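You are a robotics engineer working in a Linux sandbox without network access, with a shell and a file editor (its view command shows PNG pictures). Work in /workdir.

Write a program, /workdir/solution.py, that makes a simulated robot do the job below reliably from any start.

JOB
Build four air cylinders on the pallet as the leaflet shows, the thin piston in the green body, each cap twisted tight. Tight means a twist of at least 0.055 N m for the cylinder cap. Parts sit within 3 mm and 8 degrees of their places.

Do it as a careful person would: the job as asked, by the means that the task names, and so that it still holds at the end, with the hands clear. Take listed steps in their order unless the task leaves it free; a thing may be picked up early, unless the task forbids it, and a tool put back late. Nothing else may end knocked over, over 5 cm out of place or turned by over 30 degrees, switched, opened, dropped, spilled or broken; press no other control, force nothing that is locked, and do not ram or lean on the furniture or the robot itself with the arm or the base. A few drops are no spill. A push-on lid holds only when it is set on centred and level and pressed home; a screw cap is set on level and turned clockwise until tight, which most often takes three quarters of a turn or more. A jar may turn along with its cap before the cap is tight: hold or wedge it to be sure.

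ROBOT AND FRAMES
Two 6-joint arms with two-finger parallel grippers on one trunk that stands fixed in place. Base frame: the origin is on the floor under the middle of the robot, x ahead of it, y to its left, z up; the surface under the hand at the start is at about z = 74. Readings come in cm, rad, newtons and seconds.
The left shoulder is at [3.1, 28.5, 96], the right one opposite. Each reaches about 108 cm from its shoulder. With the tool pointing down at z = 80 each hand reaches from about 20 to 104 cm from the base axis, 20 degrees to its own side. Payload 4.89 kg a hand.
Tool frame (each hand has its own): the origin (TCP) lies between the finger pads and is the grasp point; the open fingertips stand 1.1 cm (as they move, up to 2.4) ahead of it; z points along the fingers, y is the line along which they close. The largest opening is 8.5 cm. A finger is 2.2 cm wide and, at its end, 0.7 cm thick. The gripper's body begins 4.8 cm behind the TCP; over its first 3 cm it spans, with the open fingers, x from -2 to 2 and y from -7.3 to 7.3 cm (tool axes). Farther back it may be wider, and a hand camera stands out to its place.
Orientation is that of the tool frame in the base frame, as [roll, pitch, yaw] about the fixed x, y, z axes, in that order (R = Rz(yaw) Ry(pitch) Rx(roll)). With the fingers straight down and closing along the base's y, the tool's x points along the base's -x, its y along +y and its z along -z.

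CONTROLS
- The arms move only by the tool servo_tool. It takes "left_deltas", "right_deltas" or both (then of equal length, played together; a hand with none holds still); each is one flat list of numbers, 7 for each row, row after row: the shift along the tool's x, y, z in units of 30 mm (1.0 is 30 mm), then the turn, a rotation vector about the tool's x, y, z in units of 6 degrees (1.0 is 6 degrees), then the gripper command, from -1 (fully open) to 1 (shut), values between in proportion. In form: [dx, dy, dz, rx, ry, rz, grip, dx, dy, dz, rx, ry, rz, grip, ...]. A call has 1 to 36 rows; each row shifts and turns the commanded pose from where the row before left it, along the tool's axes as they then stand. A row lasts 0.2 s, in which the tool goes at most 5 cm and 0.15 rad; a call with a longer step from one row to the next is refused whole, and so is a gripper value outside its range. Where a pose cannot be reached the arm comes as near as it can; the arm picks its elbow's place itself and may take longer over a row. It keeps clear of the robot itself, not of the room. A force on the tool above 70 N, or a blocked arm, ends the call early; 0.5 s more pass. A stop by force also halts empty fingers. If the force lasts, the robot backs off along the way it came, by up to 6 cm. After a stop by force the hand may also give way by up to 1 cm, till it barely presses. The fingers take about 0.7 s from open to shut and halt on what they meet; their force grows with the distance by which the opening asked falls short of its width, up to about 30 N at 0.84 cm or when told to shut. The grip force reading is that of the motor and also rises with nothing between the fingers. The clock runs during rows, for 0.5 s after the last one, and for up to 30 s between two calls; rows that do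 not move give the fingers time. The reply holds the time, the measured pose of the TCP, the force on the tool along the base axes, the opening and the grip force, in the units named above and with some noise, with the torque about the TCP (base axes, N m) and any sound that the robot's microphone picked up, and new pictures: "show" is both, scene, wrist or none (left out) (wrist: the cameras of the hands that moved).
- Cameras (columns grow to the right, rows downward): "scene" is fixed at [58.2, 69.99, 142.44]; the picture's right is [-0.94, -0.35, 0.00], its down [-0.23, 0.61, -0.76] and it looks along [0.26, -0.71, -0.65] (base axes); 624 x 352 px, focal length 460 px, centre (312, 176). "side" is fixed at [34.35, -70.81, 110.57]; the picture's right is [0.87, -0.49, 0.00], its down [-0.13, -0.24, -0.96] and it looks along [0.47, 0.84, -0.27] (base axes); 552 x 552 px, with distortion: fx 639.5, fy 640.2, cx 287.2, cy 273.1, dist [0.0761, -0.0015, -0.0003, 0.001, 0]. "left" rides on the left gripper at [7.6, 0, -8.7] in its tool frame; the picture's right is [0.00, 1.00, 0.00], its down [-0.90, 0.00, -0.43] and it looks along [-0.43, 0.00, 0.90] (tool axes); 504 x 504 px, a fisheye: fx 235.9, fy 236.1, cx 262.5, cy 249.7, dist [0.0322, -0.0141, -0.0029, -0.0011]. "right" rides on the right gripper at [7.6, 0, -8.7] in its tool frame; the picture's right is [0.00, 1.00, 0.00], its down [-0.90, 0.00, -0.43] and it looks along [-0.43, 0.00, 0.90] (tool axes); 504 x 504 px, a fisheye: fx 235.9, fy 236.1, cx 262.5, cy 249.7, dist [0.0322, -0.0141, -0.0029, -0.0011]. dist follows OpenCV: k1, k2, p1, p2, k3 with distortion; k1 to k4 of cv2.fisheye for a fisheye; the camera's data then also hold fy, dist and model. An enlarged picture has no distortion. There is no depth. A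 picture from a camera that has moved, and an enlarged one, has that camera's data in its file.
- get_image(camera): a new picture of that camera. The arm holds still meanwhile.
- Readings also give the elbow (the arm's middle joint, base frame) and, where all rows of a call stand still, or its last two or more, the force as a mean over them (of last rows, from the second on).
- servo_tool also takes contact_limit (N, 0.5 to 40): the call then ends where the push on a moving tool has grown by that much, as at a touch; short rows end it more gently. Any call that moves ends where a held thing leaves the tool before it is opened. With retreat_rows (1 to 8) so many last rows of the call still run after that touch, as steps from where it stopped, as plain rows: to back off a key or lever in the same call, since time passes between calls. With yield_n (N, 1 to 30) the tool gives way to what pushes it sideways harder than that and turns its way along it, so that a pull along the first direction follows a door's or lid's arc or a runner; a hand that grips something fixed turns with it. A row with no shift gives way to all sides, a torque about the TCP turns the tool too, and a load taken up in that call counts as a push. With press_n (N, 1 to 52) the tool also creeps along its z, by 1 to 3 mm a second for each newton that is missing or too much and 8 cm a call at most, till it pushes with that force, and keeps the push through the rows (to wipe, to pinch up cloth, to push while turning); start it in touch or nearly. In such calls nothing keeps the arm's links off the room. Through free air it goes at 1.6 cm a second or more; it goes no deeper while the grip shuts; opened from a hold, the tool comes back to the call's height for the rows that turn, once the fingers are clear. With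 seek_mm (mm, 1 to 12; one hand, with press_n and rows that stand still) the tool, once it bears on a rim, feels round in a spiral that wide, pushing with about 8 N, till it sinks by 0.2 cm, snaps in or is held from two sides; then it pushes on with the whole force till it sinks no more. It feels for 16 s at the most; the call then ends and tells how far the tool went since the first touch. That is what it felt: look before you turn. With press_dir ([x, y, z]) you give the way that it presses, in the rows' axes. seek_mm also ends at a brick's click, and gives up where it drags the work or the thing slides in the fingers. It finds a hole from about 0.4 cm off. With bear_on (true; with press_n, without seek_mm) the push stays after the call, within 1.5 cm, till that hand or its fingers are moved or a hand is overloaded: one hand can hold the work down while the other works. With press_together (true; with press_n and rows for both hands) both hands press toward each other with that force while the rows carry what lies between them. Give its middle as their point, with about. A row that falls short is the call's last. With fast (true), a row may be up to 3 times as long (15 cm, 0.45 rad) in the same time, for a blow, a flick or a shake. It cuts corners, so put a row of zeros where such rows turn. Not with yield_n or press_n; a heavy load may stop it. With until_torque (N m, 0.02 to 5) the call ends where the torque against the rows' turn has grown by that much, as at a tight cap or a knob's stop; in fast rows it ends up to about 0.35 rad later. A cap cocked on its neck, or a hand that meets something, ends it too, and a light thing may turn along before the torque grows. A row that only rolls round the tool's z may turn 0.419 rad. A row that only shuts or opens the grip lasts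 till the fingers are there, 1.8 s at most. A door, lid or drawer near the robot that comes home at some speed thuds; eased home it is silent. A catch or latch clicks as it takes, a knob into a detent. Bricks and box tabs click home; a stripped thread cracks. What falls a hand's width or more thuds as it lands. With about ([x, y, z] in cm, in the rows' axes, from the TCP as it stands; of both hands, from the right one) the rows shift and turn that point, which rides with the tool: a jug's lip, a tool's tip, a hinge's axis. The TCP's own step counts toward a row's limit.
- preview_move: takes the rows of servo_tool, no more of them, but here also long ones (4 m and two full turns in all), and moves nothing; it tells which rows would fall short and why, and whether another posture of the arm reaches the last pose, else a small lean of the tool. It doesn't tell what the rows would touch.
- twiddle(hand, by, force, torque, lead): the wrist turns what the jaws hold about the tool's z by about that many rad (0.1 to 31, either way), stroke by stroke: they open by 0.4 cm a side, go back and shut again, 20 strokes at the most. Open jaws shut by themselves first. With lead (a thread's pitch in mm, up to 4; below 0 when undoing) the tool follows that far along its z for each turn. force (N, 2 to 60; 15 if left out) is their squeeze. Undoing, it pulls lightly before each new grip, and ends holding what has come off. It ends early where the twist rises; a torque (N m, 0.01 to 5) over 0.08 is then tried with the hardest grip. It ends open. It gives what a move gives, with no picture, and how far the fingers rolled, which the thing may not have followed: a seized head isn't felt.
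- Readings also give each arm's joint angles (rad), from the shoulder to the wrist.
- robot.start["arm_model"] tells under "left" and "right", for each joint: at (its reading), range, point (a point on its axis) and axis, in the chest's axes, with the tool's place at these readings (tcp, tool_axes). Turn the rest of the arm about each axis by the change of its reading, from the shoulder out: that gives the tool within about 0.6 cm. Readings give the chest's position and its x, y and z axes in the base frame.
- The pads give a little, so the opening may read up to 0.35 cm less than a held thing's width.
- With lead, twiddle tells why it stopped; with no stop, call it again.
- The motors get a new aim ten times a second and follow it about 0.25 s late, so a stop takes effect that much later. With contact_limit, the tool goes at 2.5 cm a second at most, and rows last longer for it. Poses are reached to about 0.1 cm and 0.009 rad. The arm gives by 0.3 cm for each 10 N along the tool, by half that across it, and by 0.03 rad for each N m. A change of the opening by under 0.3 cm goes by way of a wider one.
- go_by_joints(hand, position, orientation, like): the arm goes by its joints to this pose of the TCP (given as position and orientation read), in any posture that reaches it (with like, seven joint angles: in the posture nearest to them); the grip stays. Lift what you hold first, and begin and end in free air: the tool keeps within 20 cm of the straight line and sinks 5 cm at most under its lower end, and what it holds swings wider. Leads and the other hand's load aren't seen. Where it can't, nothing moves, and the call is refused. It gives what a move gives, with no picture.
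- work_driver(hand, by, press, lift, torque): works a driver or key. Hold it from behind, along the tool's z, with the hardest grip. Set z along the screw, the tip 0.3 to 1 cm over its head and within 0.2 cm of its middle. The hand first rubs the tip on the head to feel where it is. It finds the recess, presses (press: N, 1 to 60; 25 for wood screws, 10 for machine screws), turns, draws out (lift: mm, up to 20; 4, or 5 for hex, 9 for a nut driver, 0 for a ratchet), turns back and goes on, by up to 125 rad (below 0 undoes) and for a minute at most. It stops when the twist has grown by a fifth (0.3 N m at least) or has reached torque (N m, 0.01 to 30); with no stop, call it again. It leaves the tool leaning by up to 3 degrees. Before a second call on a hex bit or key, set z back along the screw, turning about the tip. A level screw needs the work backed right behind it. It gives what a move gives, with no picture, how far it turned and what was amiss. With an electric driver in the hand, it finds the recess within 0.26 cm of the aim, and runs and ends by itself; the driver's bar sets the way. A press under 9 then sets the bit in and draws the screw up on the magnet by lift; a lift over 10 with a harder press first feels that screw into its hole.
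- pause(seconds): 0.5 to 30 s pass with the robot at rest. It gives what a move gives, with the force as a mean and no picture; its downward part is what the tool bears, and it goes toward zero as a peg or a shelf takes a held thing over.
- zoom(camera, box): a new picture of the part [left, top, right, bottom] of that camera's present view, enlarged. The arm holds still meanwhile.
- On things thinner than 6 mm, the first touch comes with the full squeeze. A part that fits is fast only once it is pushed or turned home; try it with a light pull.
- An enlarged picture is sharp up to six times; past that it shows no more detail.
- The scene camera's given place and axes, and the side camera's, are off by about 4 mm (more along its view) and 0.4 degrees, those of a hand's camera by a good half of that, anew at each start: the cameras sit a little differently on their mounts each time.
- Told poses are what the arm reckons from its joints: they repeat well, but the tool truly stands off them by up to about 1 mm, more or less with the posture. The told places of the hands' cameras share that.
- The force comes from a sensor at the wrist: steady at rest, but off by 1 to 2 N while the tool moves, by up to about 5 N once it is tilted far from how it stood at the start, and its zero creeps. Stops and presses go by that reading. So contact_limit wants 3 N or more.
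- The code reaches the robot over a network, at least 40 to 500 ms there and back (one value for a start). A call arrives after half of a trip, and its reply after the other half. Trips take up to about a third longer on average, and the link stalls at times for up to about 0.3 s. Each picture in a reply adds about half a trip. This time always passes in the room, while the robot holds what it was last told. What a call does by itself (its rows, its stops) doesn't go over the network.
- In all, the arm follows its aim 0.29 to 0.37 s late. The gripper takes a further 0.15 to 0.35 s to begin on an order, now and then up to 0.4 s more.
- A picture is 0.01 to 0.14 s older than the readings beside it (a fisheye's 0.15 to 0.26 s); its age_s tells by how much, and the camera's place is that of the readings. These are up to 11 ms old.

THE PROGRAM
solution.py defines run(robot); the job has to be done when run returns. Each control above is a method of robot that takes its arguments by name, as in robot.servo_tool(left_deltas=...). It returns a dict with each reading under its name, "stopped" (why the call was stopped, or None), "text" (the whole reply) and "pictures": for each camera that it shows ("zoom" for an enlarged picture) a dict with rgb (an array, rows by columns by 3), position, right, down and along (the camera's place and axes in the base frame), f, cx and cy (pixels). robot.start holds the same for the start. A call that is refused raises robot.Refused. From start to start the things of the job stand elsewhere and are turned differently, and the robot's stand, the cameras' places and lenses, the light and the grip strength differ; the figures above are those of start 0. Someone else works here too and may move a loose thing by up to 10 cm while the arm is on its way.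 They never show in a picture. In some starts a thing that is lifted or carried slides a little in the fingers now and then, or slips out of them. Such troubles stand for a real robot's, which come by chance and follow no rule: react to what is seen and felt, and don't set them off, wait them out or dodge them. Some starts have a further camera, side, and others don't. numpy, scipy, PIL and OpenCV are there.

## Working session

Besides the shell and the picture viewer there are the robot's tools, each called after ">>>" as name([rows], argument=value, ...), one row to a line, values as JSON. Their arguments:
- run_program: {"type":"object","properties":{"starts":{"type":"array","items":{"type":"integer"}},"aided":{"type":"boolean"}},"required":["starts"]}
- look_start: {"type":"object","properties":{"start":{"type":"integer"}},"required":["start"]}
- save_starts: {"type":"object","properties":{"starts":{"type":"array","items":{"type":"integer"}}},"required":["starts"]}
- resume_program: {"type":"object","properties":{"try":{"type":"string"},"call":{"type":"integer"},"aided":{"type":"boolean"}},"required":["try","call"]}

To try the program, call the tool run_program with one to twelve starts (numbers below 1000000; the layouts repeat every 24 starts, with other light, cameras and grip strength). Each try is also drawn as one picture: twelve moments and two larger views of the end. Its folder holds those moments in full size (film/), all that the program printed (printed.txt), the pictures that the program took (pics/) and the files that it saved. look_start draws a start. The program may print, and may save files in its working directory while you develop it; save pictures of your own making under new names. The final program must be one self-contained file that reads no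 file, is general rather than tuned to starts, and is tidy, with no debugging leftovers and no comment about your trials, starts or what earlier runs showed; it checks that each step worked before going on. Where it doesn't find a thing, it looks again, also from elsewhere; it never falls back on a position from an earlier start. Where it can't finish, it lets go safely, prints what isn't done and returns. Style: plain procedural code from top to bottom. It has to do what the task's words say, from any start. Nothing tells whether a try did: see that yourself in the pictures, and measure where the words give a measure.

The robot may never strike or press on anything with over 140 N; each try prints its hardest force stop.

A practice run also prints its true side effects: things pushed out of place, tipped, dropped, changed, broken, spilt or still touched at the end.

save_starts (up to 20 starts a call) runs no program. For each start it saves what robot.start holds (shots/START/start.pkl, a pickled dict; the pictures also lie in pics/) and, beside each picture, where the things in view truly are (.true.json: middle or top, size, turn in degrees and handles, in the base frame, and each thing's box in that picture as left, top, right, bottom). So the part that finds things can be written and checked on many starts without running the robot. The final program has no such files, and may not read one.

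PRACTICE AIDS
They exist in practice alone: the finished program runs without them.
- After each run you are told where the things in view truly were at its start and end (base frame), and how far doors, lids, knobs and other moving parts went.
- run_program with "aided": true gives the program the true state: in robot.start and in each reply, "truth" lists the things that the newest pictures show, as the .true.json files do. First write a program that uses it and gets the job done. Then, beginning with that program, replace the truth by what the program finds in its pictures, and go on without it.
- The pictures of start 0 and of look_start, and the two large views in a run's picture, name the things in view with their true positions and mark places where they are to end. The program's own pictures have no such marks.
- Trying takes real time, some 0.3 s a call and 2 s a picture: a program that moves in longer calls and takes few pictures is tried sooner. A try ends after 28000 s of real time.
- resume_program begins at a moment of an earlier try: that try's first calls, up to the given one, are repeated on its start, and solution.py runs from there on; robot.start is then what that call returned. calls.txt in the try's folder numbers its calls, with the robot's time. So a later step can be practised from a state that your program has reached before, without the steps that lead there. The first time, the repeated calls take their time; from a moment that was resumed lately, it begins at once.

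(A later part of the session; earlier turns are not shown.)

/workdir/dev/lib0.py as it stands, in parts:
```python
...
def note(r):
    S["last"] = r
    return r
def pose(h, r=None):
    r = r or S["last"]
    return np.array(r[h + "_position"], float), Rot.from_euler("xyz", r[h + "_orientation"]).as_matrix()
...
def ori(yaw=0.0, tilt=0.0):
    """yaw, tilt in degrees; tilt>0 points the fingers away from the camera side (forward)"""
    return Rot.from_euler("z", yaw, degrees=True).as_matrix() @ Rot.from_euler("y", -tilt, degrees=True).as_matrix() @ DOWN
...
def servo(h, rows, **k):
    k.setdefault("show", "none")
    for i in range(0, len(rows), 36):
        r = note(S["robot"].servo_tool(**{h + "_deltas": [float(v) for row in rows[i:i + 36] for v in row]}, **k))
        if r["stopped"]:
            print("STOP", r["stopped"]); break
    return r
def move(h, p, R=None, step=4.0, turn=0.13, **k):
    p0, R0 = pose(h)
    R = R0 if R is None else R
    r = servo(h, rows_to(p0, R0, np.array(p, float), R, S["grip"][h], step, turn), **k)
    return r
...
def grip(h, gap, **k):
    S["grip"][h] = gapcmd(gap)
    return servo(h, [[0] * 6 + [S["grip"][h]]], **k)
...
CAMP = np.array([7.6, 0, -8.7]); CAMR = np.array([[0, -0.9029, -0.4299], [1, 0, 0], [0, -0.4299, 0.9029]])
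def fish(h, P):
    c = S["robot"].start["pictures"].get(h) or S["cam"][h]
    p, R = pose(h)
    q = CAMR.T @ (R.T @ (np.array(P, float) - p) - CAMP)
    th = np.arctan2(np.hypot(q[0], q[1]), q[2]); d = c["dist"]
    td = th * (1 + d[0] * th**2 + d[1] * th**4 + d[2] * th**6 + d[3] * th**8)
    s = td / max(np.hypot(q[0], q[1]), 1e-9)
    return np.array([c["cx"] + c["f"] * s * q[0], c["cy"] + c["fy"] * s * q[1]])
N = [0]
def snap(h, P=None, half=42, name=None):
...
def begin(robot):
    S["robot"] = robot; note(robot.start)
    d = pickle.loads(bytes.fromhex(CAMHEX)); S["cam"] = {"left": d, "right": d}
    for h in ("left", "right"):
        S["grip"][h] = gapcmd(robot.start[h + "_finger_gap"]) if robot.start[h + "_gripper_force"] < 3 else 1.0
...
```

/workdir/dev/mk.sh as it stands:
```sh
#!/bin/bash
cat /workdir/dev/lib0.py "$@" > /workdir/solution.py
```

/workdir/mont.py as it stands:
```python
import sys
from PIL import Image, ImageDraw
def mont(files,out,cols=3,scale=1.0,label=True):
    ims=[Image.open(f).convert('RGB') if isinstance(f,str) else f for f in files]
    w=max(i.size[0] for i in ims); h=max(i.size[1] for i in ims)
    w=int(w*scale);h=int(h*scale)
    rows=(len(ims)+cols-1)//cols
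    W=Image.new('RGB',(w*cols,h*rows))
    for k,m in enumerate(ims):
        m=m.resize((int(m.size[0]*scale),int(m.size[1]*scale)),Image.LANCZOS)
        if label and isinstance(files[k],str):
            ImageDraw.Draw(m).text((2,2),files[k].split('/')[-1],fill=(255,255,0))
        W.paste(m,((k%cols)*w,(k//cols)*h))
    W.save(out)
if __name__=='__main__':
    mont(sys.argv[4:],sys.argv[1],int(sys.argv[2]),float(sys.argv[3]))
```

```bash
cd /workdir; D=$(ls -d runs/* | tail -1); head -62 $D/printed.txt | sed 's/  */ /g'
```

```text
x cmd [0.02 0. 0. ] err [-0.02 -0.01 0. ] pos [ 0. -0.01 0. ] [-0.03 -0. 0.03] [0.241, 0.841, 0.0, 0.991, 1.833, 1.571, 0.241]
x cmd [0.04 0. 0. ] err [-0.04 0. 0. ] pos [0. 0. 0.] [-0.03 -0. 0.03] [0.241, 0.841, 0.0, 0.991, 1.833, 1.571, 0.241]
x cmd [0.06 0. 0. ] err [-0.05 0. 0. ] pos [0.01 0. 0. ] [-0.03 -0. 0.03] [0.241, 0.841, 0.0, 0.991, 1.833, 1.571, 0.241]
x cmd [0.08 0. 0. ] err [ 0.02 0.03 -0.01] pos [ 0.1 0.03 -0.01] [-0.03 -0. 0.03] [0.241, 0.843, 0.0, 0.988, 1.829, 1.571, 0.239]
x cmd [0.1 0. 0. ] err [0. 0.03 0. ] pos [0.1 0.03 0. ] [-0.03 -0. 0.03] [0.241, 0.843, 0.0, 0.988, 1.831, 1.571, 0.239]
x cmd [0.12 0. 0. ] err [-0.02 0.03 0. ] pos [0.1 0.03 0. ] [-0.03 -0. 0.03] [0.241, 0.843, 0.0, 0.988, 1.831, 1.571, 0.239]
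x cmd [0.14 0. 0. ] err [-0.04 0.03 0. ] pos [0.1 0.03 0. ] [-0.03 -0. 0.03] [0.241, 0.843, 0.0, 0.988, 1.831, 1.571, 0.239]
x cmd [0.16 0. 0. ] err [-0.06 0.03 0. ] pos [0.1 0.03 0. ] [-0.03 -0. 0.03] [0.241, 0.843, 0.0, 0.988, 1.831, 1.571, 0.239]
x cmd [0.18 0. 0. ] err [ 0.03 -0.02 -0.01] pos [ 0.21 -0.02 -0.01] [-0.03 -0. 0.03] [0.241, 0.846, 0.0, 0.983, 1.827, 1.571, 0.239]
x cmd [0.2 0. 0. ] err [ 0.01 -0.01 0. ] pos [ 0.21 -0.01 0. ] [-0.03 -0. 0.03] [0.241, 0.846, 0.0, 0.983, 1.827, 1.571, 0.239]
x cmd [0.22 0. 0. ] err [-0.01 -0.01 -0.01] pos [ 0.21 -0.01 -0.01] [-0.03 -0. 0.03] [0.241, 0.846, 0.0, 0.983, 1.827, 1.571, 0.239]
x cmd [0.24 0. 0. ] err [-0.03 -0.01 -0.01] pos [ 0.21 -0.01 -0.01] [-0.03 -0. 0.03] [0.241, 0.846, 0.0, 0.983, 1.827, 1.571, 0.239]
x cmd [0.26 0. 0. ] err [0.03 0.02 0. ] pos [0.29 0.02 0. ] [-0.03 -0. 0.03] [0.239, 0.848, 0.0, 0.979, 1.826, 1.571, 0.239]
x cmd [0.28 0. 0. ] err [0.01 0.02 0.01] pos [0.29 0.02 0.01] [-0.03 -0. 0.03] [0.239, 0.848, 0.0, 0.979, 1.826, 1.571, 0.239]
x cmd [0.26 0. 0. ] err [0.03 0.02 0.01] pos [0.29 0.02 0.01] [-0.03 -0. 0.03] [0.239, 0.848, 0.0, 0.979, 1.826, 1.571, 0.239]
x cmd [0.24 0. 0. ] err [0.05 0.02 0.01] pos [0.29 0.02 0.01] [-0.03 -0. 0.03] [0.239, 0.848, 0.0, 0.979, 1.826, 1.571, 0.239]
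x cmd [0.22 0. 0. ] err [-0.02 0. 0. ] pos [0.2 0. 0. ] [-0.03 -0. 0.03] [0.241, 0.846, 0.0, 0.983, 1.827, 1.571, 0.239]
x cmd [0.2 0. 0. ] err [ 0.01 0. -0.01] pos [ 0.21 0. -0.01] [-0.03 -0. 0.03] [0.241, 0.846, 0.0, 0.983, 1.827, 1.571, 0.239]
x cmd [0.18 0. 0. ] err [ 0.03 0. -0.01] pos [ 0.21 0. -0.01] [-0.03 -0. 0.03] [0.241, 0.846, 0.0, 0.983, 1.827, 1.571, 0.239]
x cmd [0.16 0. 0. ] err [ 0.05 0. -0.01] pos [ 0.21 0. -0.01] [-0.03 -0. 0.03] [0.241, 0.846, 0.0, 0.983, 1.827, 1.571, 0.239]
x cmd [0.14 0. 0. ] err [ 0.06 0. -0.01] pos [ 0.2 0. -0.01] [-0.03 -0. 0.03] [0.241, 0.846, 0.0, 0.983, 1.827, 1.571, 0.239]
x cmd [0.12 0. 0. ] err [ 0.03 -0.01 -0.02] pos [ 0.15 -0.01 -0.02] [-0.03 -0. 0.03] [0.241, 0.845, 0.0, 0.984, 1.829, 1.571, 0.241]
x cmd [0.1 0. 0. ] err [ 0.05 -0.01 -0.03] pos [ 0.15 -0.01 -0.03] [-0.03 -0. 0.03] [0.241, 0.845, 0.0, 0.984, 1.829, 1.571, 0.241]
x cmd [0.08 0. 0. ] err [ 0.07 -0.01 -0.02] pos [ 0.15 -0.01 -0.02] [-0.03 -0. 0.03] [0.241, 0.845, 0.0, 0.984, 1.829, 1.571, 0.241]
x cmd [0.06 0. 0. ] err [ 0.09 -0.01 -0.02] pos [ 0.15 -0.01 -0.02] [-0.03 -0. 0.03] [0.241, 0.845, 0.0, 0.984, 1.829, 1.571, 0.241]
x cmd [0.04 0. 0. ] err [-0.02 -0.05 0.01] pos [ 0.02 -0.05 0.01] [-0.03 -0. 0.03] [0.241, 0.843, 0.0, 0.99, 1.831, 1.571, 0.241]
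x cmd [0.02 0. 0. ] err [ 0.01 -0.05 0. ] pos [ 0.03 -0.05 0. ] [-0.03 -0. 0.03] [0.241, 0.843, 0.0, 0.99, 1.831, 1.571, 0.241]
x cmd [-0. 0. 0.] err [ 0.03 -0.05 0.01] pos [ 0.03 -0.05 0.01] [-0.03 -0. 0.03] [0.241, 0.843, 0.0, 0.99, 1.831, 1.571, 0.241]
y cmd [-0. 0.02 0. ] err [0.03 0.01 0. ] pos [0.03 0.03 0. ] [-0.03 -0. 0.03] [0.241, 0.841, 0.0, 0.991, 1.833, 1.571, 0.241]
y cmd [-0. 0.04 0. ] err [ 0.03 -0.01 0. ] pos [0.03 0.03 0. ] [-0.03 -0. 0.03] [0.241, 0.841, 0.0, 0.991, 1.833, 1.571, 0.241]
y cmd [-0. 0.06 0. ] err [ 0.03 -0.03 0. ] pos [0.03 0.03 0. ] [-0.03 -0. 0.03] [0.241, 0.841, 0.0, 0.991, 1.833, 1.571, 0.241]
y cmd [-0. 0.08 0. ] err [0. 0.03 0. ] pos [0. 0.11 0. ] [-0.03 -0. 0.03] [0.239, 0.84, 0.0, 0.995, 1.834, 1.571, 0.239]
y cmd [-0. 0.1 0. ] err [0. 0.01 0. ] pos [0. 0.11 0. ] [-0.03 -0. 0.03] [0.239, 0.84, 0.0, 0.995, 1.834, 1.571, 0.239]
y cmd [-0. 0.12 0. ] err [ 0. -0.01 0. ] pos [0. 0.11 0. ] [-0.03 -0. 0.03] [0.239, 0.84, 0.0, 0.995, 1.834, 1.571, 0.239]
y cmd [-0. 0.14 0. ] err [ 0. -0.03 0. ] pos [0. 0.11 0. ] [-0.03 -0. 0.03] [0.239, 0.84, 0.0, 0.995, 1.834, 1.571, 0.239]
y cmd [-0. 0.16 0. ] err [ 0. -0.05 0. ] pos [0. 0.11 0. ] [-0.03 -0. 0.03] [0.239, 0.84, 0.0, 0.995, 1.834, 1.571, 0.239]
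y cmd [-0. 0.18 0. ] err [ 0. -0.07 0. ] pos [0. 0.11 0. ] [-0.03 -0. 0.03] [0.239, 0.84, 0.0, 0.995, 1.834, 1.571, 0.239]
y cmd [-0. 0.2 0. ] err [ 0.04 0.01 -0.01] pos [ 0.04 0.21 -0.01] [-0.03 -0. 0.03] [0.239, 0.84, 0.0, 0.995, 1.833, 1.571, 0.237]
away cmd [1. 0.2 0. ] err [ 0.01 0.05 -0.04] pos [ 1.01 0.25 -0.04] [-0.03 -0. 0.03] [0.236, 0.864, 0.0, 0.949, 1.813, 1.571, 0.234]
back cmd [0. 0.2 0. ] err [ 0.03 -0.03 -0.05] pos [ 0.03 0.17 -0.05] [-0.03 -0. 0.03] [0.239, 0.84, 0.0, 0.997, 1.834, 1.571, 0.239]
away cmd [-1. 0.2 0. ] err [ 0.04 -0.03 0.01] pos [-0.96 0.17 0.01] [-0.03 -0. 0.03] [0.241, 0.813, 0.0, 1.04, 1.854, 1.571, 0.241]
back cmd [0. 0.2 0. ] err [-0.01 0. -0.01] pos [-0.01 0.2 -0.01] [-0.03 0.11 0.03] [0.239, 0.838, 0.0, 0.997, 1.833, 1.571, 0.237]
away cmd [0. 1.2 0. ] err [-0.01 -0.01 -0.01] pos [-0.01 1.19 -0.01] [-0.03 -0. 0.03] [0.227, 0.827, 0.0, 1.016, 1.843, 1.571, 0.225]
back cmd [0. 0.2 0. ] err [0. 0.04 0.01] pos [0. 0.24 0.01] [0.09 0. 0.03] [0.237, 0.838, 0.0, 0.997, 1.834, 1.571, 0.237]
away cmd [ 0. -0.8 0. ] err [0.01 0.04 0. ] pos [ 0.01 -0.76 0. ] [0.09 0.11 0.03] [0.25, 0.85, 0.0, 0.976, 1.824, 1.571, 0.25]
back cmd [0. 0.2 0. ] err [0.01 0.04 0.01] pos [0.01 0.24 0.01] [-0.03 -0. 0.03] [0.237, 0.838, 0.0, 0.997, 1.834, 1.571, 0.237]
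away cmd [0. 0.2 1. ] err [ 0.02 0.02 -0.01] pos [0.02 0.22 0.99] [-0.03 -0. 0.03] [0.237, 0.831, 0.0, 0.983, 1.813, 1.571, 0.237]
back cmd [0. 0.2 0. ] err [-0.01 0.02 -0.02] pos [-0.01 0.22 -0.02] [-0.03 -0. 0.03] [0.239, 0.838, 0.0, 0.997, 1.833, 1.571, 0.237]
away cmd [0. 0.2 1. ] err [0.03 0.03 0.02] pos [0.03 0.23 1.02] [-0.03 -0. 0.03] [0.237, 0.831, 0.0, 0.983, 1.813, 1.571, 0.237]
back cmd [0. 0.2 0. ] err [ 0.01 0.03 -0.01] pos [ 0.01 0.23 -0.01] [-0.03 -0. 0.03] [0.237, 0.84, 0.0, 0.997, 1.834, 1.571, 0.237]
away cmd [ 0. 0.2 -1. ] err [ 0.01 0.06 -0.01] pos [ 0.01 0.26 -1.01] [-0.03 -0. 0.03] [0.237, 0.846, 0.0, 1.009, 1.854, 1.571, 0.237]
back cmd [0. 0.2 0. ] err [0.01 0.01 0. ] pos [0.01 0.21 0. ] [-0.03 -0. 0.03] [0.237, 0.838, 0.0, 0.997, 1.834, 1.571, 0.237]
z cmd [ 0. 0.2 -0.25] err [ 0.01 0.02 -0.03] pos [ 0.01 0.22 -0.28] [-0.03 -0. 0.03] [0.239, 0.841, 0.0, 1.0, 1.84, 1.571, 0.237]
z cmd [ 0. 0.2 -0.5] err [0.01 0.02 0.02] pos [ 0.01 0.22 -0.48] [-0.03 -0. 0.03] [0.239, 0.843, 0.0, 1.002, 1.843, 1.571, 0.237]
z cmd [ 0. 0.2 -0.75] err [ 0.02 0.04 -0.04] pos [ 0.02 0.24 -0.79] [-0.03 -0. 0.03] [0.239, 0.845, 0.0, 1.005, 1.85, 1.571, 0.237]
z cmd [ 0. 0.2 -1. ] err [0.01 0.03 0. ] pos [ 0.01 0.23 -1. ] [-0.03 -0. 0.03] [0.239, 0.846, 0.0, 1.009, 1.854, 1.571, 0.237]
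z cmd [ 0. 0.2 -1.25] err [ 0.01 0.01 -0.01] pos [ 0.01 0.21 -1.26] [-0.03 -0. 0.03] [0.239, 0.848, 0.0, 1.012, 1.859, 1.571, 0.237]
z cmd [ 0. 0.2 -1.5] err [0.01 0.02 0.03] pos [ 0.01 0.22 -1.47] [-0.03 -0. 0.03] [0.239, 0.85, 0.0, 1.014, 1.864, 1.571, 0.237]
z cmd [ 0. 0.2 -1.75] err [ 0.02 0.01 -0.05] pos [ 0.02 0.21 -1.8 ] [-0.03 -0. 0.03] [0.239, 0.852, 0.0, 1.018, 1.869, 1.571, 0.237]
z cmd [ 0. 0.2 -2. ] err [0.01 0.01 0. ] pos [ 0.01 0.21 -2. ] [-0.03 -0. 0.03] [0.239, 0.853, 0.0, 1.021, 1.873, 1.571, 0.237]
up cmd [0. 0.2 0. ] err [ 0. 0.05 -0.01] pos [ 0. 0.25 -0.01] [-0.03 -0. 0.03] [0.239, 0.838, 0.0, 0.997, 1.834, 1.571, 0.237]
zslow cmd [ 0. 0.2 -0.5] err [ 0. 0.03 -0.02] pos [ 0. 0.23 -0.52] [-0.03 -0. 0.03] [0.239, 0.843, 0.0, 1.002, 1.845, 1.571, 0.237]
```

```bash
cd /workdir
cat > dev/vis0.py <<'E'
import numpy as np, cv2, pickle
from scipy.spatial.transform import Rotation as Rot
from scipy.optimize import least_squares
from scipy.ndimage import map_coordinates, gaussian_filter1d
np.set_printoptions(precision=3, suppress=True, linewidth=200)
def load(f):
    pic,last=pickle.load(open(f,'rb'))
    Rc=np.array([pic['right'],pic['down'],pic['along']]).T
    u,_,vt=np.linalg.svd(Rc); Rc=u@vt
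    return dict(rgb=pic['rgb'].astype(np.float32),C=np.array(pic['position'],float),R=Rc,f=pic['f'],c=np.array([pic['cx'],pic['cy']]),last=last)
def proj(v,P):
    q=(P-v['C'])@v['R']; return q[...,:2]/q[...,2:]*v['f']+v['c']
def circ(r,z,n=180):
    a=np.arange(n)*2*np.pi/n; return np.c_[r*np.cos(a),r*np.sin(a),np.full(n,z)]
def search(img,U,N,L,sign=1):
    t=np.arange(-L,L+.01,.5)
    X=U[:,None]+t[None,:,None]*N[:,None]
    s=map_coordinates(img,[X[...,1],X[...,0]],order=1,mode='nearest')
    g=gaussian_filter1d(s,2,axis=1,order=1,mode='nearest')*-sign*2
    if sign==0: g=np.abs(gaussian_filter1d(s,2,axis=1,order=1,mode='nearest'))*2
    k=np.clip(g.argmax(1),1,len(t)-2); i=np.arange(len(U))
    a,b,c=g[i,k-1],g[i,k],g[i,k+1]
    d=t[k]+.25*np.clip((a-c)/np.minimum(a-2*b+c,-1e-9),-1,1)
    return U+d[:,None]*N,b
E
cat > dev/c1.py <<'E'
from vis0 import *
D='/workdir/runs/006_start0/'
V=[load(D+'roll_right_%d.pkl'%i) for i in range(16)]
def cal(v,x):
    w=dict(v); w['C']=v['C']+v['R']@x[:3]; w['R']=v['R']@Rot.from_rotvec(x[3:6]).as_matrix(); return w
data=[]
for v in V:
    r,g,b=v['rgb'].transpose(2,0,1); y=cv2.GaussianBlur((r+g)/2-b,(0,0),.7)
    m=(y>10).astype(np.uint8); cs,_=cv2.findContours(m,cv2.RETR_EXTERNAL,cv2.CHAIN_APPROX_NONE); c=max(cs,key=cv2.contourArea)[:,0].astype(float)
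    c=gaussian_filter1d(c,4,axis=0,mode='wrap'); T=np.gradient(c,axis=0); T/=np.linalg.norm(T,axis=1)[:,None]; N=np.c_[-T[:,1],T[:,0]]
    if ((c-c.mean(0))*N).sum()<0: N=-N
    U,s=search(y,c[::6],N[::6],5); data.append((U,N[::6]))
def res1(v,U,N,P,dims):
    r,h,ch=dims
    M=np.vstack([circ(r-ch,0,360),circ(r,-ch,360),circ(r,-h,360)])+P
    S=proj(v,M); return (S@N.T).max(0)-(U*N).sum(1)
def f(x,idx): return np.concatenate([res1(cal(V[i],x),*data[i],x[6:9],(x[9],x[10],.05)) for i in idx])
for idx in (range(16),range(10),range(5)):
    r=least_squares(f,np.r_[np.zeros(6),69,-12.8,74.8,2,.35],args=(idx,),loss='soft_l1',f_scale=.5,x_scale=[1,1,1,.05,.05,.05,1,1,1,1,1])
    x=r.x; print(x[:3],np.degrees(x[3:6]),x[6:],np.std(r.fun))
    if len(idx)==16: X=x
for i in range(16):
    r=least_squares(lambda P:res1(cal(V[i],X),*data[i],P,(X[9],X[10],.05)),X[6:9],loss='soft_l1',f_scale=.5)
    print(i,r.x-X[6:9],np.std(r.fun).round(2))
np.save('/workdir/dev/X.npy',X)
E
cd dev; python3 c1.py
```

```text
[-0.023  0.201  0.07 ] [-0.105  0.053  0.035] [ 68.969 -12.766  74.773   1.994   0.369] 1.5899637570734624
[-0.619  0.602 -0.124] [ 0.358  2.119 -4.416] [ 68.963 -12.778  75.311   1.958   0.33 ] 1.518802754137035
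[-0.422 -0.417 -0.622] [-0.765  1.29  -2.274] [ 68.958 -12.765  73.998   2.177   0.478] 1.588133774281225
0 [-0.013  0.006  0.033] 1.33
1 [0.014 0.018 0.001] 1.29
2 [-0.014  0.002  0.01 ] 1.13
3 [-0.002 -0.029  0.007] 1.17
4 [ 0.014 -0.009  0.015] 1.06
5 [ 0.015 -0.099 -0.201] 0.93
6 [ 0.036 -0.073 -0.219] 0.95
7 [ 0.05   0.    -0.171] 1.09
8 [ 0.053  0.055 -0.162] 1.12
9 [ 0.001  0.058 -0.167] 1.1
10 [ 0.021 -0.005 -0.039] 1.42
11 [0.002 0.003 0.044] 0.14
12 [ 0.01   0.006 -0.013] 1.51
13 [-0.014  0.015 -0.006] 1.52
14 [-0.008 -0.002  0.011] 0.91
15 [-0.002  0.012  0.076] 0.12
```

```bash
cd /workdir/dev; sed -i 's/U,s=search(y,/U,s=search(-cv2.GaussianBlur(b,(0,0),.7),/; s/N\[::6\],5)/N[::6],7)/' c1.py; python3 c1.py; python3 - <<'E'
from vis0 import *
from PIL import Image
v=load('/workdir/runs/006_start0/roll_right_2.pkl'); a=v['rgb'].astype(np.uint8)
w=load('/workdir/runs/006_start0/fing_right_2_0.pkl')['rgb']
b=np.clip(w*2,0,255).astype(np.uint8)
Image.fromarray(np.hstack([cv2.resize(a[10:130,190:310],None,fx=5,fy=5,interpolation=0),cv2.resize(a[150:270,190:310],None,fx=5,fy=5,interpolation=0),cv2.resize(b[70:270,40:240],None,fx=3,fy=3,interpolation=0)])).save('/workdir/m.png')
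print(a[25:55:2,250].tolist())
E
```

```text
[-0.019  0.21   0.076] [-0.081  0.046  0.045] [ 68.974 -12.762  74.779   1.991   0.357] 2.1485510601649045
[-0.696  0.821 -0.495] [ 0.457  2.399 -4.995] [ 68.964 -12.775  75.742   1.951   0.392] 2.1256009034900405
[-1.552  1.517 -3.404] [-1.338  5.097 -9.342] [ 68.953 -12.772  78.425   2.019   0.58 ] 2.4173305321530187
0 [-0.016  0.01   0.035] 2.73
1 [-0.016  0.04   0.048] 2.32
2 [-0.059  0.001  0.067] 2.2
3 [-0.026 -0.048  0.038] 2.13
4 [ 0.009 -0.019  0.021] 1.98
5 [ 0.012 -0.093 -0.173] 1.05
6 [ 0.016 -0.059 -0.152] 0.98
7 [ 0.029 -0.001 -0.113] 0.99
8 [ 0.041  0.047 -0.123] 1.11
9 [-0.003  0.044 -0.13 ] 1.14
10 [ 0.045 -0.005 -0.071] 1.23
11 [0.001 0.003 0.05 ] 0.27
12 [ 0.042 -0.034 -0.094] 1.24
13 [ 0.025  0.059 -0.092] 1.2
14 [-0.002 -0.002 -0.   ] 1.91
15 [-0.006  0.01   0.084] 0.23
[[62, 74, 87], [59, 69, 82], [57, 67, 79], [54, 64, 74], [50, 60, 69], [46, 55, 63], [48, 51, 47], [86, 80, 44], [87, 80, 34], [90, 81, 35], [90, 82, 34], [91, 83, 34], [100, 89, 23], [130, 113, 17], [130, 113, 14]]
```

View /workdir/m.png

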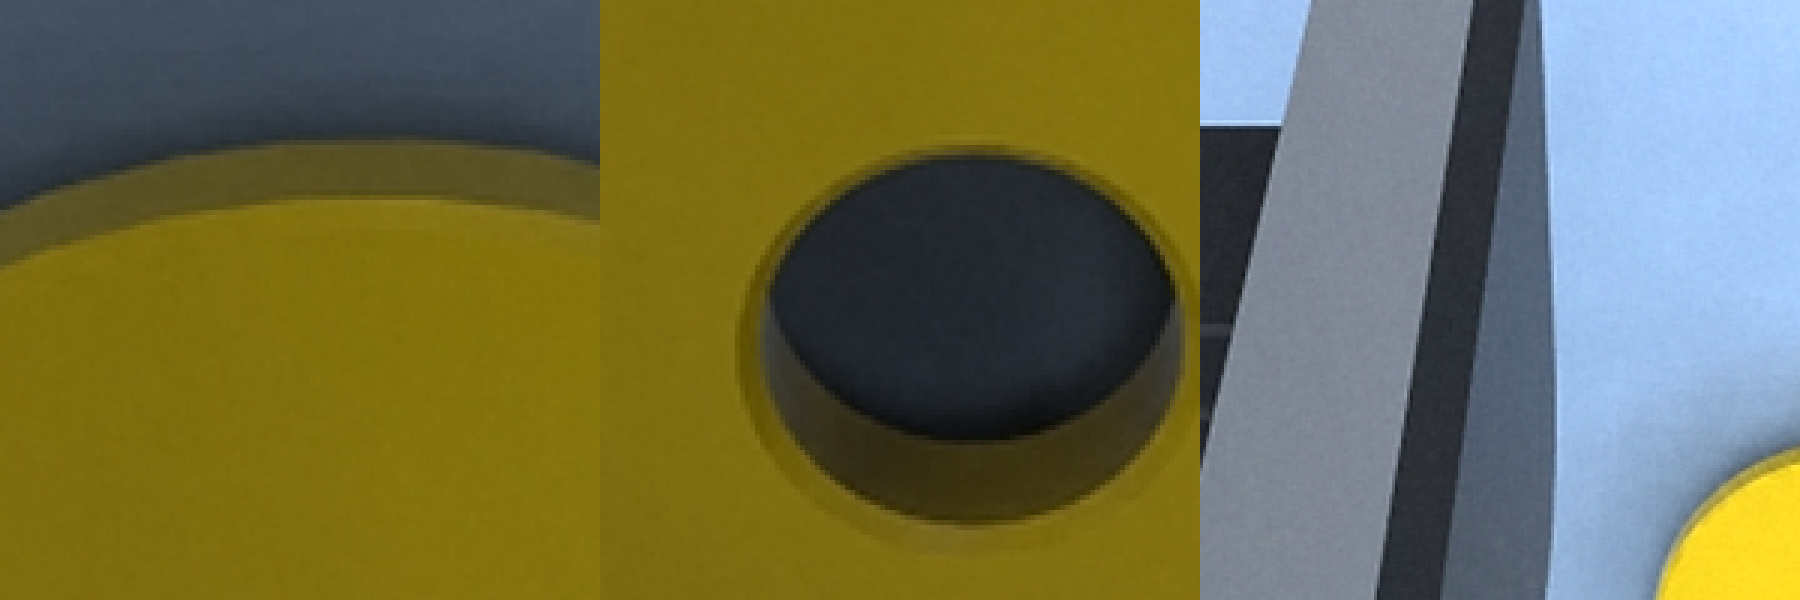

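```bash
cd /workdir/dev; cat >> vis0.py <<'E'
def search1(img,U,N,lo,hi,frac=.35):
    t=np.arange(lo,hi+.01,.5)
    X=U[:,None]+t[None,:,None]*N[:,None]
    s=map_coordinates(img,[X[...,1],X[...,0]],order=1,mode='nearest')
    g=-gaussian_filter1d(s,1.5,axis=1,order=1,mode='nearest')*2
    pk=(g[:,1:-1]>=g[:,:-2])&(g[:,1:-1]>g[:,2:])&(g[:,1:-1]>frac*g.max(1)[:,None])
    k=pk.argmax(1)+1; i=np.arange(len(U))
    a,b,c=g[i,k-1],g[i,k],g[i,k+1]
    d=t[k]+.25*np.clip((a-c)/np.minimum(a-2*b+c,-1e-9),-1,1)
    return U+d[:,None]*N,b
E
python3 - <<'E'
s=open('c1.py').read()
s=s.replace("U,s=search(-cv2.GaussianBlur(b,(0,0),.7),c[::6],N[::6],7)","U,s=search1(y,c[::6],N[::6],-30,5)")
s=s.replace("M=np.vstack([circ(r-ch,0,360),circ(r,-ch,360),circ(r,-h,360)])+P\n    S=proj(v,M); return (S@N.T).max(0)-(U*N).sum(1)",
"d=np.c_[(U-v['c'])/v['f'],np.ones(len(U))]@v['R'].T; Q=v['C']+d*((P[2]-v['C'][2])/d[:,2:]); return (np.hypot(*(Q-P)[:,:2].T)-r)*80+0*h")
s=s.replace("loss='soft_l1',f_scale=.5","loss='cauchy',f_scale=.7")
s=s.replace("(range(16),range(10),range(5))","(range(16),range(10),[0,2,4,5,7,9,11],[0,2,4,11,14])")
s=s.replace("np.std(r.fun)","np.median(abs(r.fun))")
open('c1.py','w').write(s)
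E
python3 c1.py
```

```text
[-0.029  0.154  0.051] [-0.285  0.065  0.013] [ 68.965 -12.769  74.73    1.999   0.35 ] 0.6088114357558716
[ 0.077 -0.503  1.434] [-0.304 -0.275  0.591] [ 68.966 -12.772  73.218   1.999   0.35 ] 0.6745618811452836
[-0.018 -1.163  2.762] [-0.372  0.038 -0.059] [ 68.963 -12.773  71.741   1.999   0.35 ] 0.2921900093977037
[-0.064  0.157  0.064] [-0.267  0.234  0.019] [ 68.969 -12.765  74.729   1.999   0.35 ] 0.2630759671185068
0 [-0.01   0.001  0.022] 0.14
1 [ 0.02   0.018 -0.005] 0.11
2 [-0.003  0.003  0.001] 0.1
3 [ 0.008 -0.023 -0.001] 0.12
4 [ 0.022 -0.002  0.008] 0.11
5 [ 0.003 -0.009  0.009] 0.11
6 [-0.024 -0.018 -0.019] 0.13
7 [-0.012  0.    -0.004] 0.12
8 [0.008 0.011 0.008] 0.11
9 [-0.001 -0.007  0.002] 0.14
10 [ 0.005 -0.005 -0.022] 0.14
11 [0.    0.001 0.006] 0.09
12 [ 0.005  0.012 -0.008] 0.12
13 [-0.018  0.012 -0.012] 0.14
14 [ 0.003 -0.002  0.001] 0.19
15 [0.006 0.012 0.053] 0.09
```

```bash
cd /workdir
cat > dev/e4.py <<'E'
def aim(h,campos,yaw=0,tilt=0):
    R=ori(yaw,tilt); move(h,np.array(campos)-R@CAMP,R); servo(h,[[0]*6+[S["grip"][h]]])
def tile(h,x,y,name):
    U=np.array([fish(h,[x+a,y+b,75]) for a in (-13,13) for b in (-14,14)])
    c=(U.min(0)+U.max(0))/2; half=(U.max(0)-U.min(0)).max()/2
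    r=S["robot"].zoom(camera=h,box=[int(v) for v in np.clip([c[0]-half,c[1]-half,c[0]+half,c[1]+half],0,504)])
    pickle.dump((r["pictures"]["zoom"],{k:v for k,v in S["last"].items() if k!="pictures"}),open(name+".pkl","wb"))
def run(robot):
    begin(robot)
    for h in ("left","right"): S["cam"][h]=robot.start["pictures"][h]
    move("right",[55,-35,108],ori())
    for h,ys in (("left",(35,8)),("right",(-19,))):
        for y in ys:
            aim(h,[76,y,114],0,5); snap(h,name="wide_%d"%y)
            for x in (70,94): tile(h,x,y,"tile_%d_%d"%(x,y))
        if h=="left": move(h,[55,35,108],ori())
    move("right",[55,-35,108],ori())
    for h in ("left","right"):
        aim(h,[58,5,104]); 
        T=robot.get_image(camera=h)["truth"]
        for g in (8.5,5,2):
            grip(h,g); note(robot.pause(seconds=0.5)); p,R=pose(h)
            snap(h,p+R@[0,0,0],{8.5:115,5:80,2:50}[g],"fing_%s_%d"%(h,g))
        grip(h,8.5)
        if CAL:
            caps=[np.array(t["centre"])+[0,0,.4] for t in T if "cap" in t["name"]]
            P=min(caps,key=lambda c:np.hypot(c[0]-68,c[1]-2))
            for k in range(2):
                move(h,P+[0,0,6],ori()); note(robot.pause(seconds=4))
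                T=robot.get_image(camera=h)["truth"]
                P=min([np.array(t["centre"])+[0,0,.4] for t in T if "cap" in t["name"]],key=lambda c:np.linalg.norm(c-P))
            for i,(d,yaw,tilt) in enumerate([((0,0,6),-70,0),((0,0,6),0,0),((0,0,6),70,0),((0,0,14),70,0),((0,0,14),-70,0),((7,0,6),0,0),((3,5,6),0,0),((3,-5,6),0,0),((0,0,6),0,20),((3,0,6),0,-20)]):
                move(h,P+d,ori(yaw,tilt)); note(robot.pause(seconds=0.5)); snap(h,P,42,"roll_%s_%d"%(h,i))
            move(h,P+[0,0,20],ori())
        move(h,[55,35 if h=="left" else -35,108],ori())
CAL=True
E
dev/mk.sh dev/e4.py
```

```text
(no output)
```

>>> run_program(starts=[2,6,10,11], aided=true)

```text
start 2: the program ran to its end; ended at 150 s after 120 calls; force stops 0; side effects: none; picture: runs/008_start2/film.png
truly, at the start (base frame, cm): assembly pallet middle [80.6, 13.6, 76.0], turned 3.0 degrees; wide-bore cylinder body middle [69.5, 33.7, 75.2], turned 104.0 degrees; wide piston middle [83.9, 32.2, 75.0], turned 144.0 degrees; coil spring middle [64.4, 4.6, 74.7], turned -112.0 degrees; narrow-bore cylinder body middle [78.3, 32.1, 75.1], turned -61.0 degrees; thin piston middle [71.0, 22.1, 75.0], turned -83.0 degrees; coil spring middle [70.0, 12.6, 74.7], turned -34.0 degrees; wide-bore cylinder body middle [65.3, 22.0, 75.2], turned -36.0 degrees; wide piston middle [78.3, 41.2, 75.0], turned 141.0 degrees; coil spring middle [69.8, 1.5, 74.7], turned -129.0 degrees; wide-bore cylinder body middle [63.3, 35.5, 75.2], turned -82.0 degrees; wide piston middle [67.4, 8.3, 75.0], turned 108.0 degrees; coil spring middle [62.3, 14.9, 74.7], turned 66.0 degrees; cylinder cap middle [67.9, -4.4, 74.4], turned -3.0 degrees; cylinder cap middle [85.1, -7.2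, 74.4], turned 101.0 degrees; cylinder cap middle [75.6, -4.1, 74.4], turned -94.0 degrees
truly, at the end (base frame, cm): assembly pallet middle [80.6, 13.6, 76.0], turned 3.0 degrees; wide-bore cylinder body middle [69.5, 33.7, 75.2], turned 104.0 degrees; wide piston middle [83.9, 32.2, 75.0], turned 144.0 degrees; coil spring middle [64.4, 4.6, 74.7], turned -112.0 degrees; narrow-bore cylinder body middle [78.3, 32.1, 75.1], turned -61.0 degrees; thin piston middle [71.0, 22.1, 75.0], turned -83.0 degrees; coil spring middle [70.0, 12.6, 74.7], turned -34.0 degrees; wide-bore cylinder body middle [65.3, 22.0, 75.2], turned -36.0 degrees; wide piston middle [78.3, 41.2, 75.0], turned 141.0 degrees; coil spring middle [69.8, 1.5, 74.7], turned -129.0 degrees; wide-bore cylinder body middle [63.3, 35.5, 75.2], turned -82.0 degrees; wide piston middle [67.4, 8.3, 75.0], turned 108.0 degrees; coil spring middle [62.3, 14.9, 74.7], turned 66.0 degrees; cylinder cap middle [67.9, -4.4, 74.4], turned -3.0 degrees; cylinder cap middle [85.1, -7.2, 74.4], turned 101.0 degrees; cylinder cap middle [75.6, -4.1, 74.4], turned -94.0 degrees

start 6: the program ran to its end; ended at 145 s after 120 calls; force stops 0; side effects: none; picture: runs/008_start6/film.png
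truly, at the start (base frame, cm): assembly pallet middle [84.3, 17.1, 76.0], turned -4.0 degrees; wide-bore cylinder body middle [67.8, 16.4, 75.2], turned -62.0 degrees; wide piston middle [70.7, 29.0, 75.0], turned 85.0 degrees; coil spring middle [67.0, 8.4, 74.7], turned 40.0 degrees; narrow-bore cylinder body middle [84.5, 43.0, 75.1], turned 98.0 degrees; thin piston middle [86.2, 29.0, 75.0], turned -109.0 degrees; coil spring middle [90.9, -11.7, 74.7], turned -78.0 degrees; wide-bore cylinder body middle [76.7, 35.7, 75.2], turned 77.0 degrees; wide piston middle [102.0, 34.4, 75.0], turned -71.0 degrees; coil spring middle [74.1, 10.8, 74.7], turned -65.0 degrees; wide-bore cylinder body middle [72.9, 45.1, 75.2], turned 25.0 degrees; wide piston middle [71.7, -3.0, 75.0], turned 163.0 degrees; coil spring middle [73.8, 21.9, 74.7], turned 93.0 degrees; cylinder cap middle [72.6, 2.7, 74.4], turned 93.0 degrees; cylinder cap middle [77.4, -4.8, 74.4], turned 130.0 degrees; cylinder cap middle [83.2, 3.5, 74.4], turned -37.0 degrees
truly, at the end (base frame, cm): assembly pallet middle [84.3, 17.1, 76.0], turned -4.0 degrees; wide-bore cylinder body middle [67.8, 16.4, 75.2], turned -62.0 degrees; wide piston middle [70.7, 29.0, 75.0], turned 85.0 degrees; coil spring middle [67.0, 8.4, 74.7], turned 40.0 degrees; narrow-bore cylinder body middle [84.5, 43.0, 75.1], turned 98.0 degrees; thin piston middle [86.2, 29.0, 75.0], turned -109.0 degrees; coil spring middle [90.9, -11.7, 74.7], turned -78.0 degrees; wide-bore cylinder body middle [76.7, 35.7, 75.2], turned 77.0 degrees; wide piston middle [102.0, 34.4, 75.0], turned -71.0 degrees; coil spring middle [74.1, 10.8, 74.7], turned -65.0 degrees; wide-bore cylinder body middle [72.9, 45.1, 75.2], turned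 25.0 degrees; wide piston middle [71.7, -3.0, 75.0], turned 163.0 degrees; coil spring middle [73.8, 21.9, 74.7], turned 93.0 degrees; cylinder cap middle [72.6, 2.7, 74.4], turned 93.0 degrees; cylinder cap middle [77.4, -4.8, 74.4], turned 130.0 degrees; cylinder cap middle [83.2, 3.5, 74.4], turned -37.0 degrees

start 10: the program ran to its end; ended at 155 s after 120 calls; force stops 0; side effects: none; picture: runs/008_start10/film.png
truly, at the start (base frame, cm): assembly pallet middle [91.4, 9.0, 76.0], turned 179.0 degrees; wide-bore cylinder body middle [75.5, 2.6, 75.2], turned 130.0 degrees; wide piston middle [75.4, -3.6, 75.0], turned 167.0 degrees; coil spring middle [80.3, 18.8, 74.7], turned -126.0 degrees; narrow-bore cylinder body middle [90.3, 26.3, 75.1], turned -17.0 degrees; thin piston middle [73.1, 12.9, 75.0], turned 173.0 degrees; coil spring middle [103.4, -22.5, 74.7], turned 56.0 degrees; wide-bore cylinder body middle [79.2, 30.5, 75.2], turned 8.0 degrees; wide piston middle [95.1, 32.3, 75.0], turned 166.0 degrees; coil spring middle [85.3, 20.5, 74.7], turned 13.0 degrees; wide-bore cylinder body middle [103.7, 29.6, 75.2], turned 55.0 degrees; wide piston middle [88.7, -6.0, 75.0], turned -39.0 degrees; coil spring middle [75.9, -22.2, 74.7], turned -137.0 degrees; cylinder cap middle [79.1, -16.0, 74.4], turned 46.0 degrees; cylinder cap middle [69.5, -12.0, 74.4], turned 19.0 degrees; cylinder cap middle [86.5, -12.3, 74.4], turned -35.0 degrees
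truly, at the end (base frame, cm): assembly pallet middle [91.4, 9.0, 76.0], turned 179.0 degrees; wide-bore cylinder body middle [75.5, 2.6, 75.2], turned 130.0 degrees; wide piston middle [75.4, -3.6, 75.0], turned 167.0 degrees; coil spring middle [80.3, 18.8, 74.7], turned -126.0 degrees; narrow-bore cylinder body middle [90.3, 26.3, 75.1], turned -17.0 degrees; thin piston middle [73.1, 12.9, 75.0], turned 173.0 degrees; coil spring middle [103.4, -22.5, 74.7], turned 56.0 degrees; wide-bore cylinder body middle [79.2, 30.5, 75.2], turned 8.0 degrees; wide piston middle [95.1, 32.3, 75.0], turned 166.0 degrees; coil spring middle [85.3, 20.5, 74.7], turned 13.0 degrees; wide-bore cylinder body middle [103.7, 29.6, 75.2], turned 55.0 degrees; wide piston middle [88.7, -6.0, 75.0], turned -39.0 degrees; coil spring middle [75.9, -22.2, 74.7], turned -137.0 degrees; cylinder cap middle [79.1, -16.0, 74.4], turned 46.0 degrees; cylinder cap middle [69.5, -12.0, 74.4], turned 19.0 degrees; cylinder cap middle [86.5, -12.3, 74.4], turned -35.0 degrees

start 11: the program ran to its end; ended at 175 s after 120 calls; force stops 0; side effects: none; picture: runs/008_start11/film.png
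truly, at the start (base frame, cm): assembly pallet middle [90.7, 4.2, 76.0], turned -2.0 degrees; wide-bore cylinder body middle [87.0, 17.9, 75.2], turned -68.0 degrees; wide piston middle [80.3, 11.0, 75.0], turned -88.0 degrees; coil spring middle [80.1, -13.7, 74.7], turned -55.0 degrees; narrow-bore cylinder body middle [94.8, 30.0, 75.1], turned 45.0 degrees; thin piston middle [76.9, -6.2, 75.0], turned 60.0 degrees; coil spring middle [90.1, -28.9, 74.7], turned 15.0 degrees; wide-bore cylinder body middle [74.4, 18.6, 75.2], turned -36.0 degrees; wide piston middle [81.2, -2.3, 75.0], turned -160.0 degrees; coil spring middle [72.3, 5.2, 74.7], turned 32.0 degrees; wide-bore cylinder body middle [76.9, 28.5, 75.2], turned -56.0 degrees; wide piston middle [93.9, 19.3, 75.0], turned 10.0 degrees; coil spring middle [78.0, -24.1, 74.7], turned -166.0 degrees; cylinder cap middle [71.3, -11.2, 74.4], turned -72.0 degrees; cylinder cap middle [87.2, -23.0, 74.4], turned 14.0 degrees; cylinder cap middle [87.2, -9.4, 74.4], turned 154.0 degrees
truly, at the end (base frame, cm): assembly pallet middle [90.7, 4.2, 76.0], turned -2.0 degrees; wide-bore cylinder body middle [87.0, 17.9, 75.2], turned -68.0 degrees; wide piston middle [80.3, 11.0, 75.0], turned -88.0 degrees; coil spring middle [80.1, -13.7, 74.7], turned -55.0 degrees; narrow-bore cylinder body middle [94.8, 30.0, 75.1], turned 45.0 degrees; thin piston middle [76.9, -6.2, 75.0], turned 60.0 degrees; coil spring middle [90.1, -28.9, 74.7], turned 15.0 degrees; wide-bore cylinder body middle [74.4, 18.6, 75.2], turned -36.0 degrees; wide piston middle [81.2, -2.3, 75.0], turned -160.0 degrees; coil spring middle [72.3, 5.2, 74.7], turned 32.0 degrees; wide-bore cylinder body middle [76.9, 28.5, 75.2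], turned -56.0 degrees; wide piston middle [93.9, 19.3, 75.0], turned 10.0 degrees; coil spring middle [78.0, -24.1, 74.7], turned -166.0 degrees; cylinder cap middle [71.3, -11.2, 74.4], turned -72.0 degrees; cylinder cap middle [87.2, -23.0, 74.4], turned 14.0 degrees; cylinder cap middle [87.2, -9.4, 74.4], turned 154.0 degrees
```

```bash
cd /workdir
cd dev; cat > o1.py <<'E'
from vis0 import *
from PIL import Image
import glob,sys
sys.path.insert(0,'..')
from mont import mont
def ortho(V,z=74,x0=52,x1=118,y0=-48,y1=58,s=.125):
    X,Y=np.meshgrid(np.arange(x1,x0,-s),np.arange(y1,y0,-s),indexing='ij')
    P=np.dstack([X,Y,np.full_like(X,z)]); out=np.zeros(X.shape+(3,),np.float32); best=np.full(X.shape,1e9)
    for v in V:
        q=(P-v['C'])@v['R']; U=proj(v,P).astype(np.float32)
        ok=(q[...,2]>0)&(U>=0).all(-1)&(U<=503).all(-1)
        d=np.abs(Y-v['C'][1])-v['f']/1000; ok&=d<best
        im=cv2.remap(v['rgb'],U[...,0],U[...,1],cv2.INTER_LINEAR); out[ok]=im[ok]; best[ok]=d[ok]
    return out.astype(np.uint8)
if __name__=='__main__':
    ims=[]
    for s in (2,6,10,11):
        V=[load(f) for f in glob.glob(f'../runs/008_start{s}/tile*.pkl')]; print([v['f'] for v in V])
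        ims.append(Image.fromarray(ortho(V)))
    mont(ims,'../m.png',2)
E
python3 o1.py
```

```text
[632.7, 632.2, 627.6, 344.7, 341.5, 344.7]
[632.7, 632.7, 632.2, 343.8, 344.7, 344.7]
[631.8, 631.4, 632.2, 341.5, 346.8, 341.5]
[631.4, 632.2, 632.7, 345.9, 345.0, 343.6]
```

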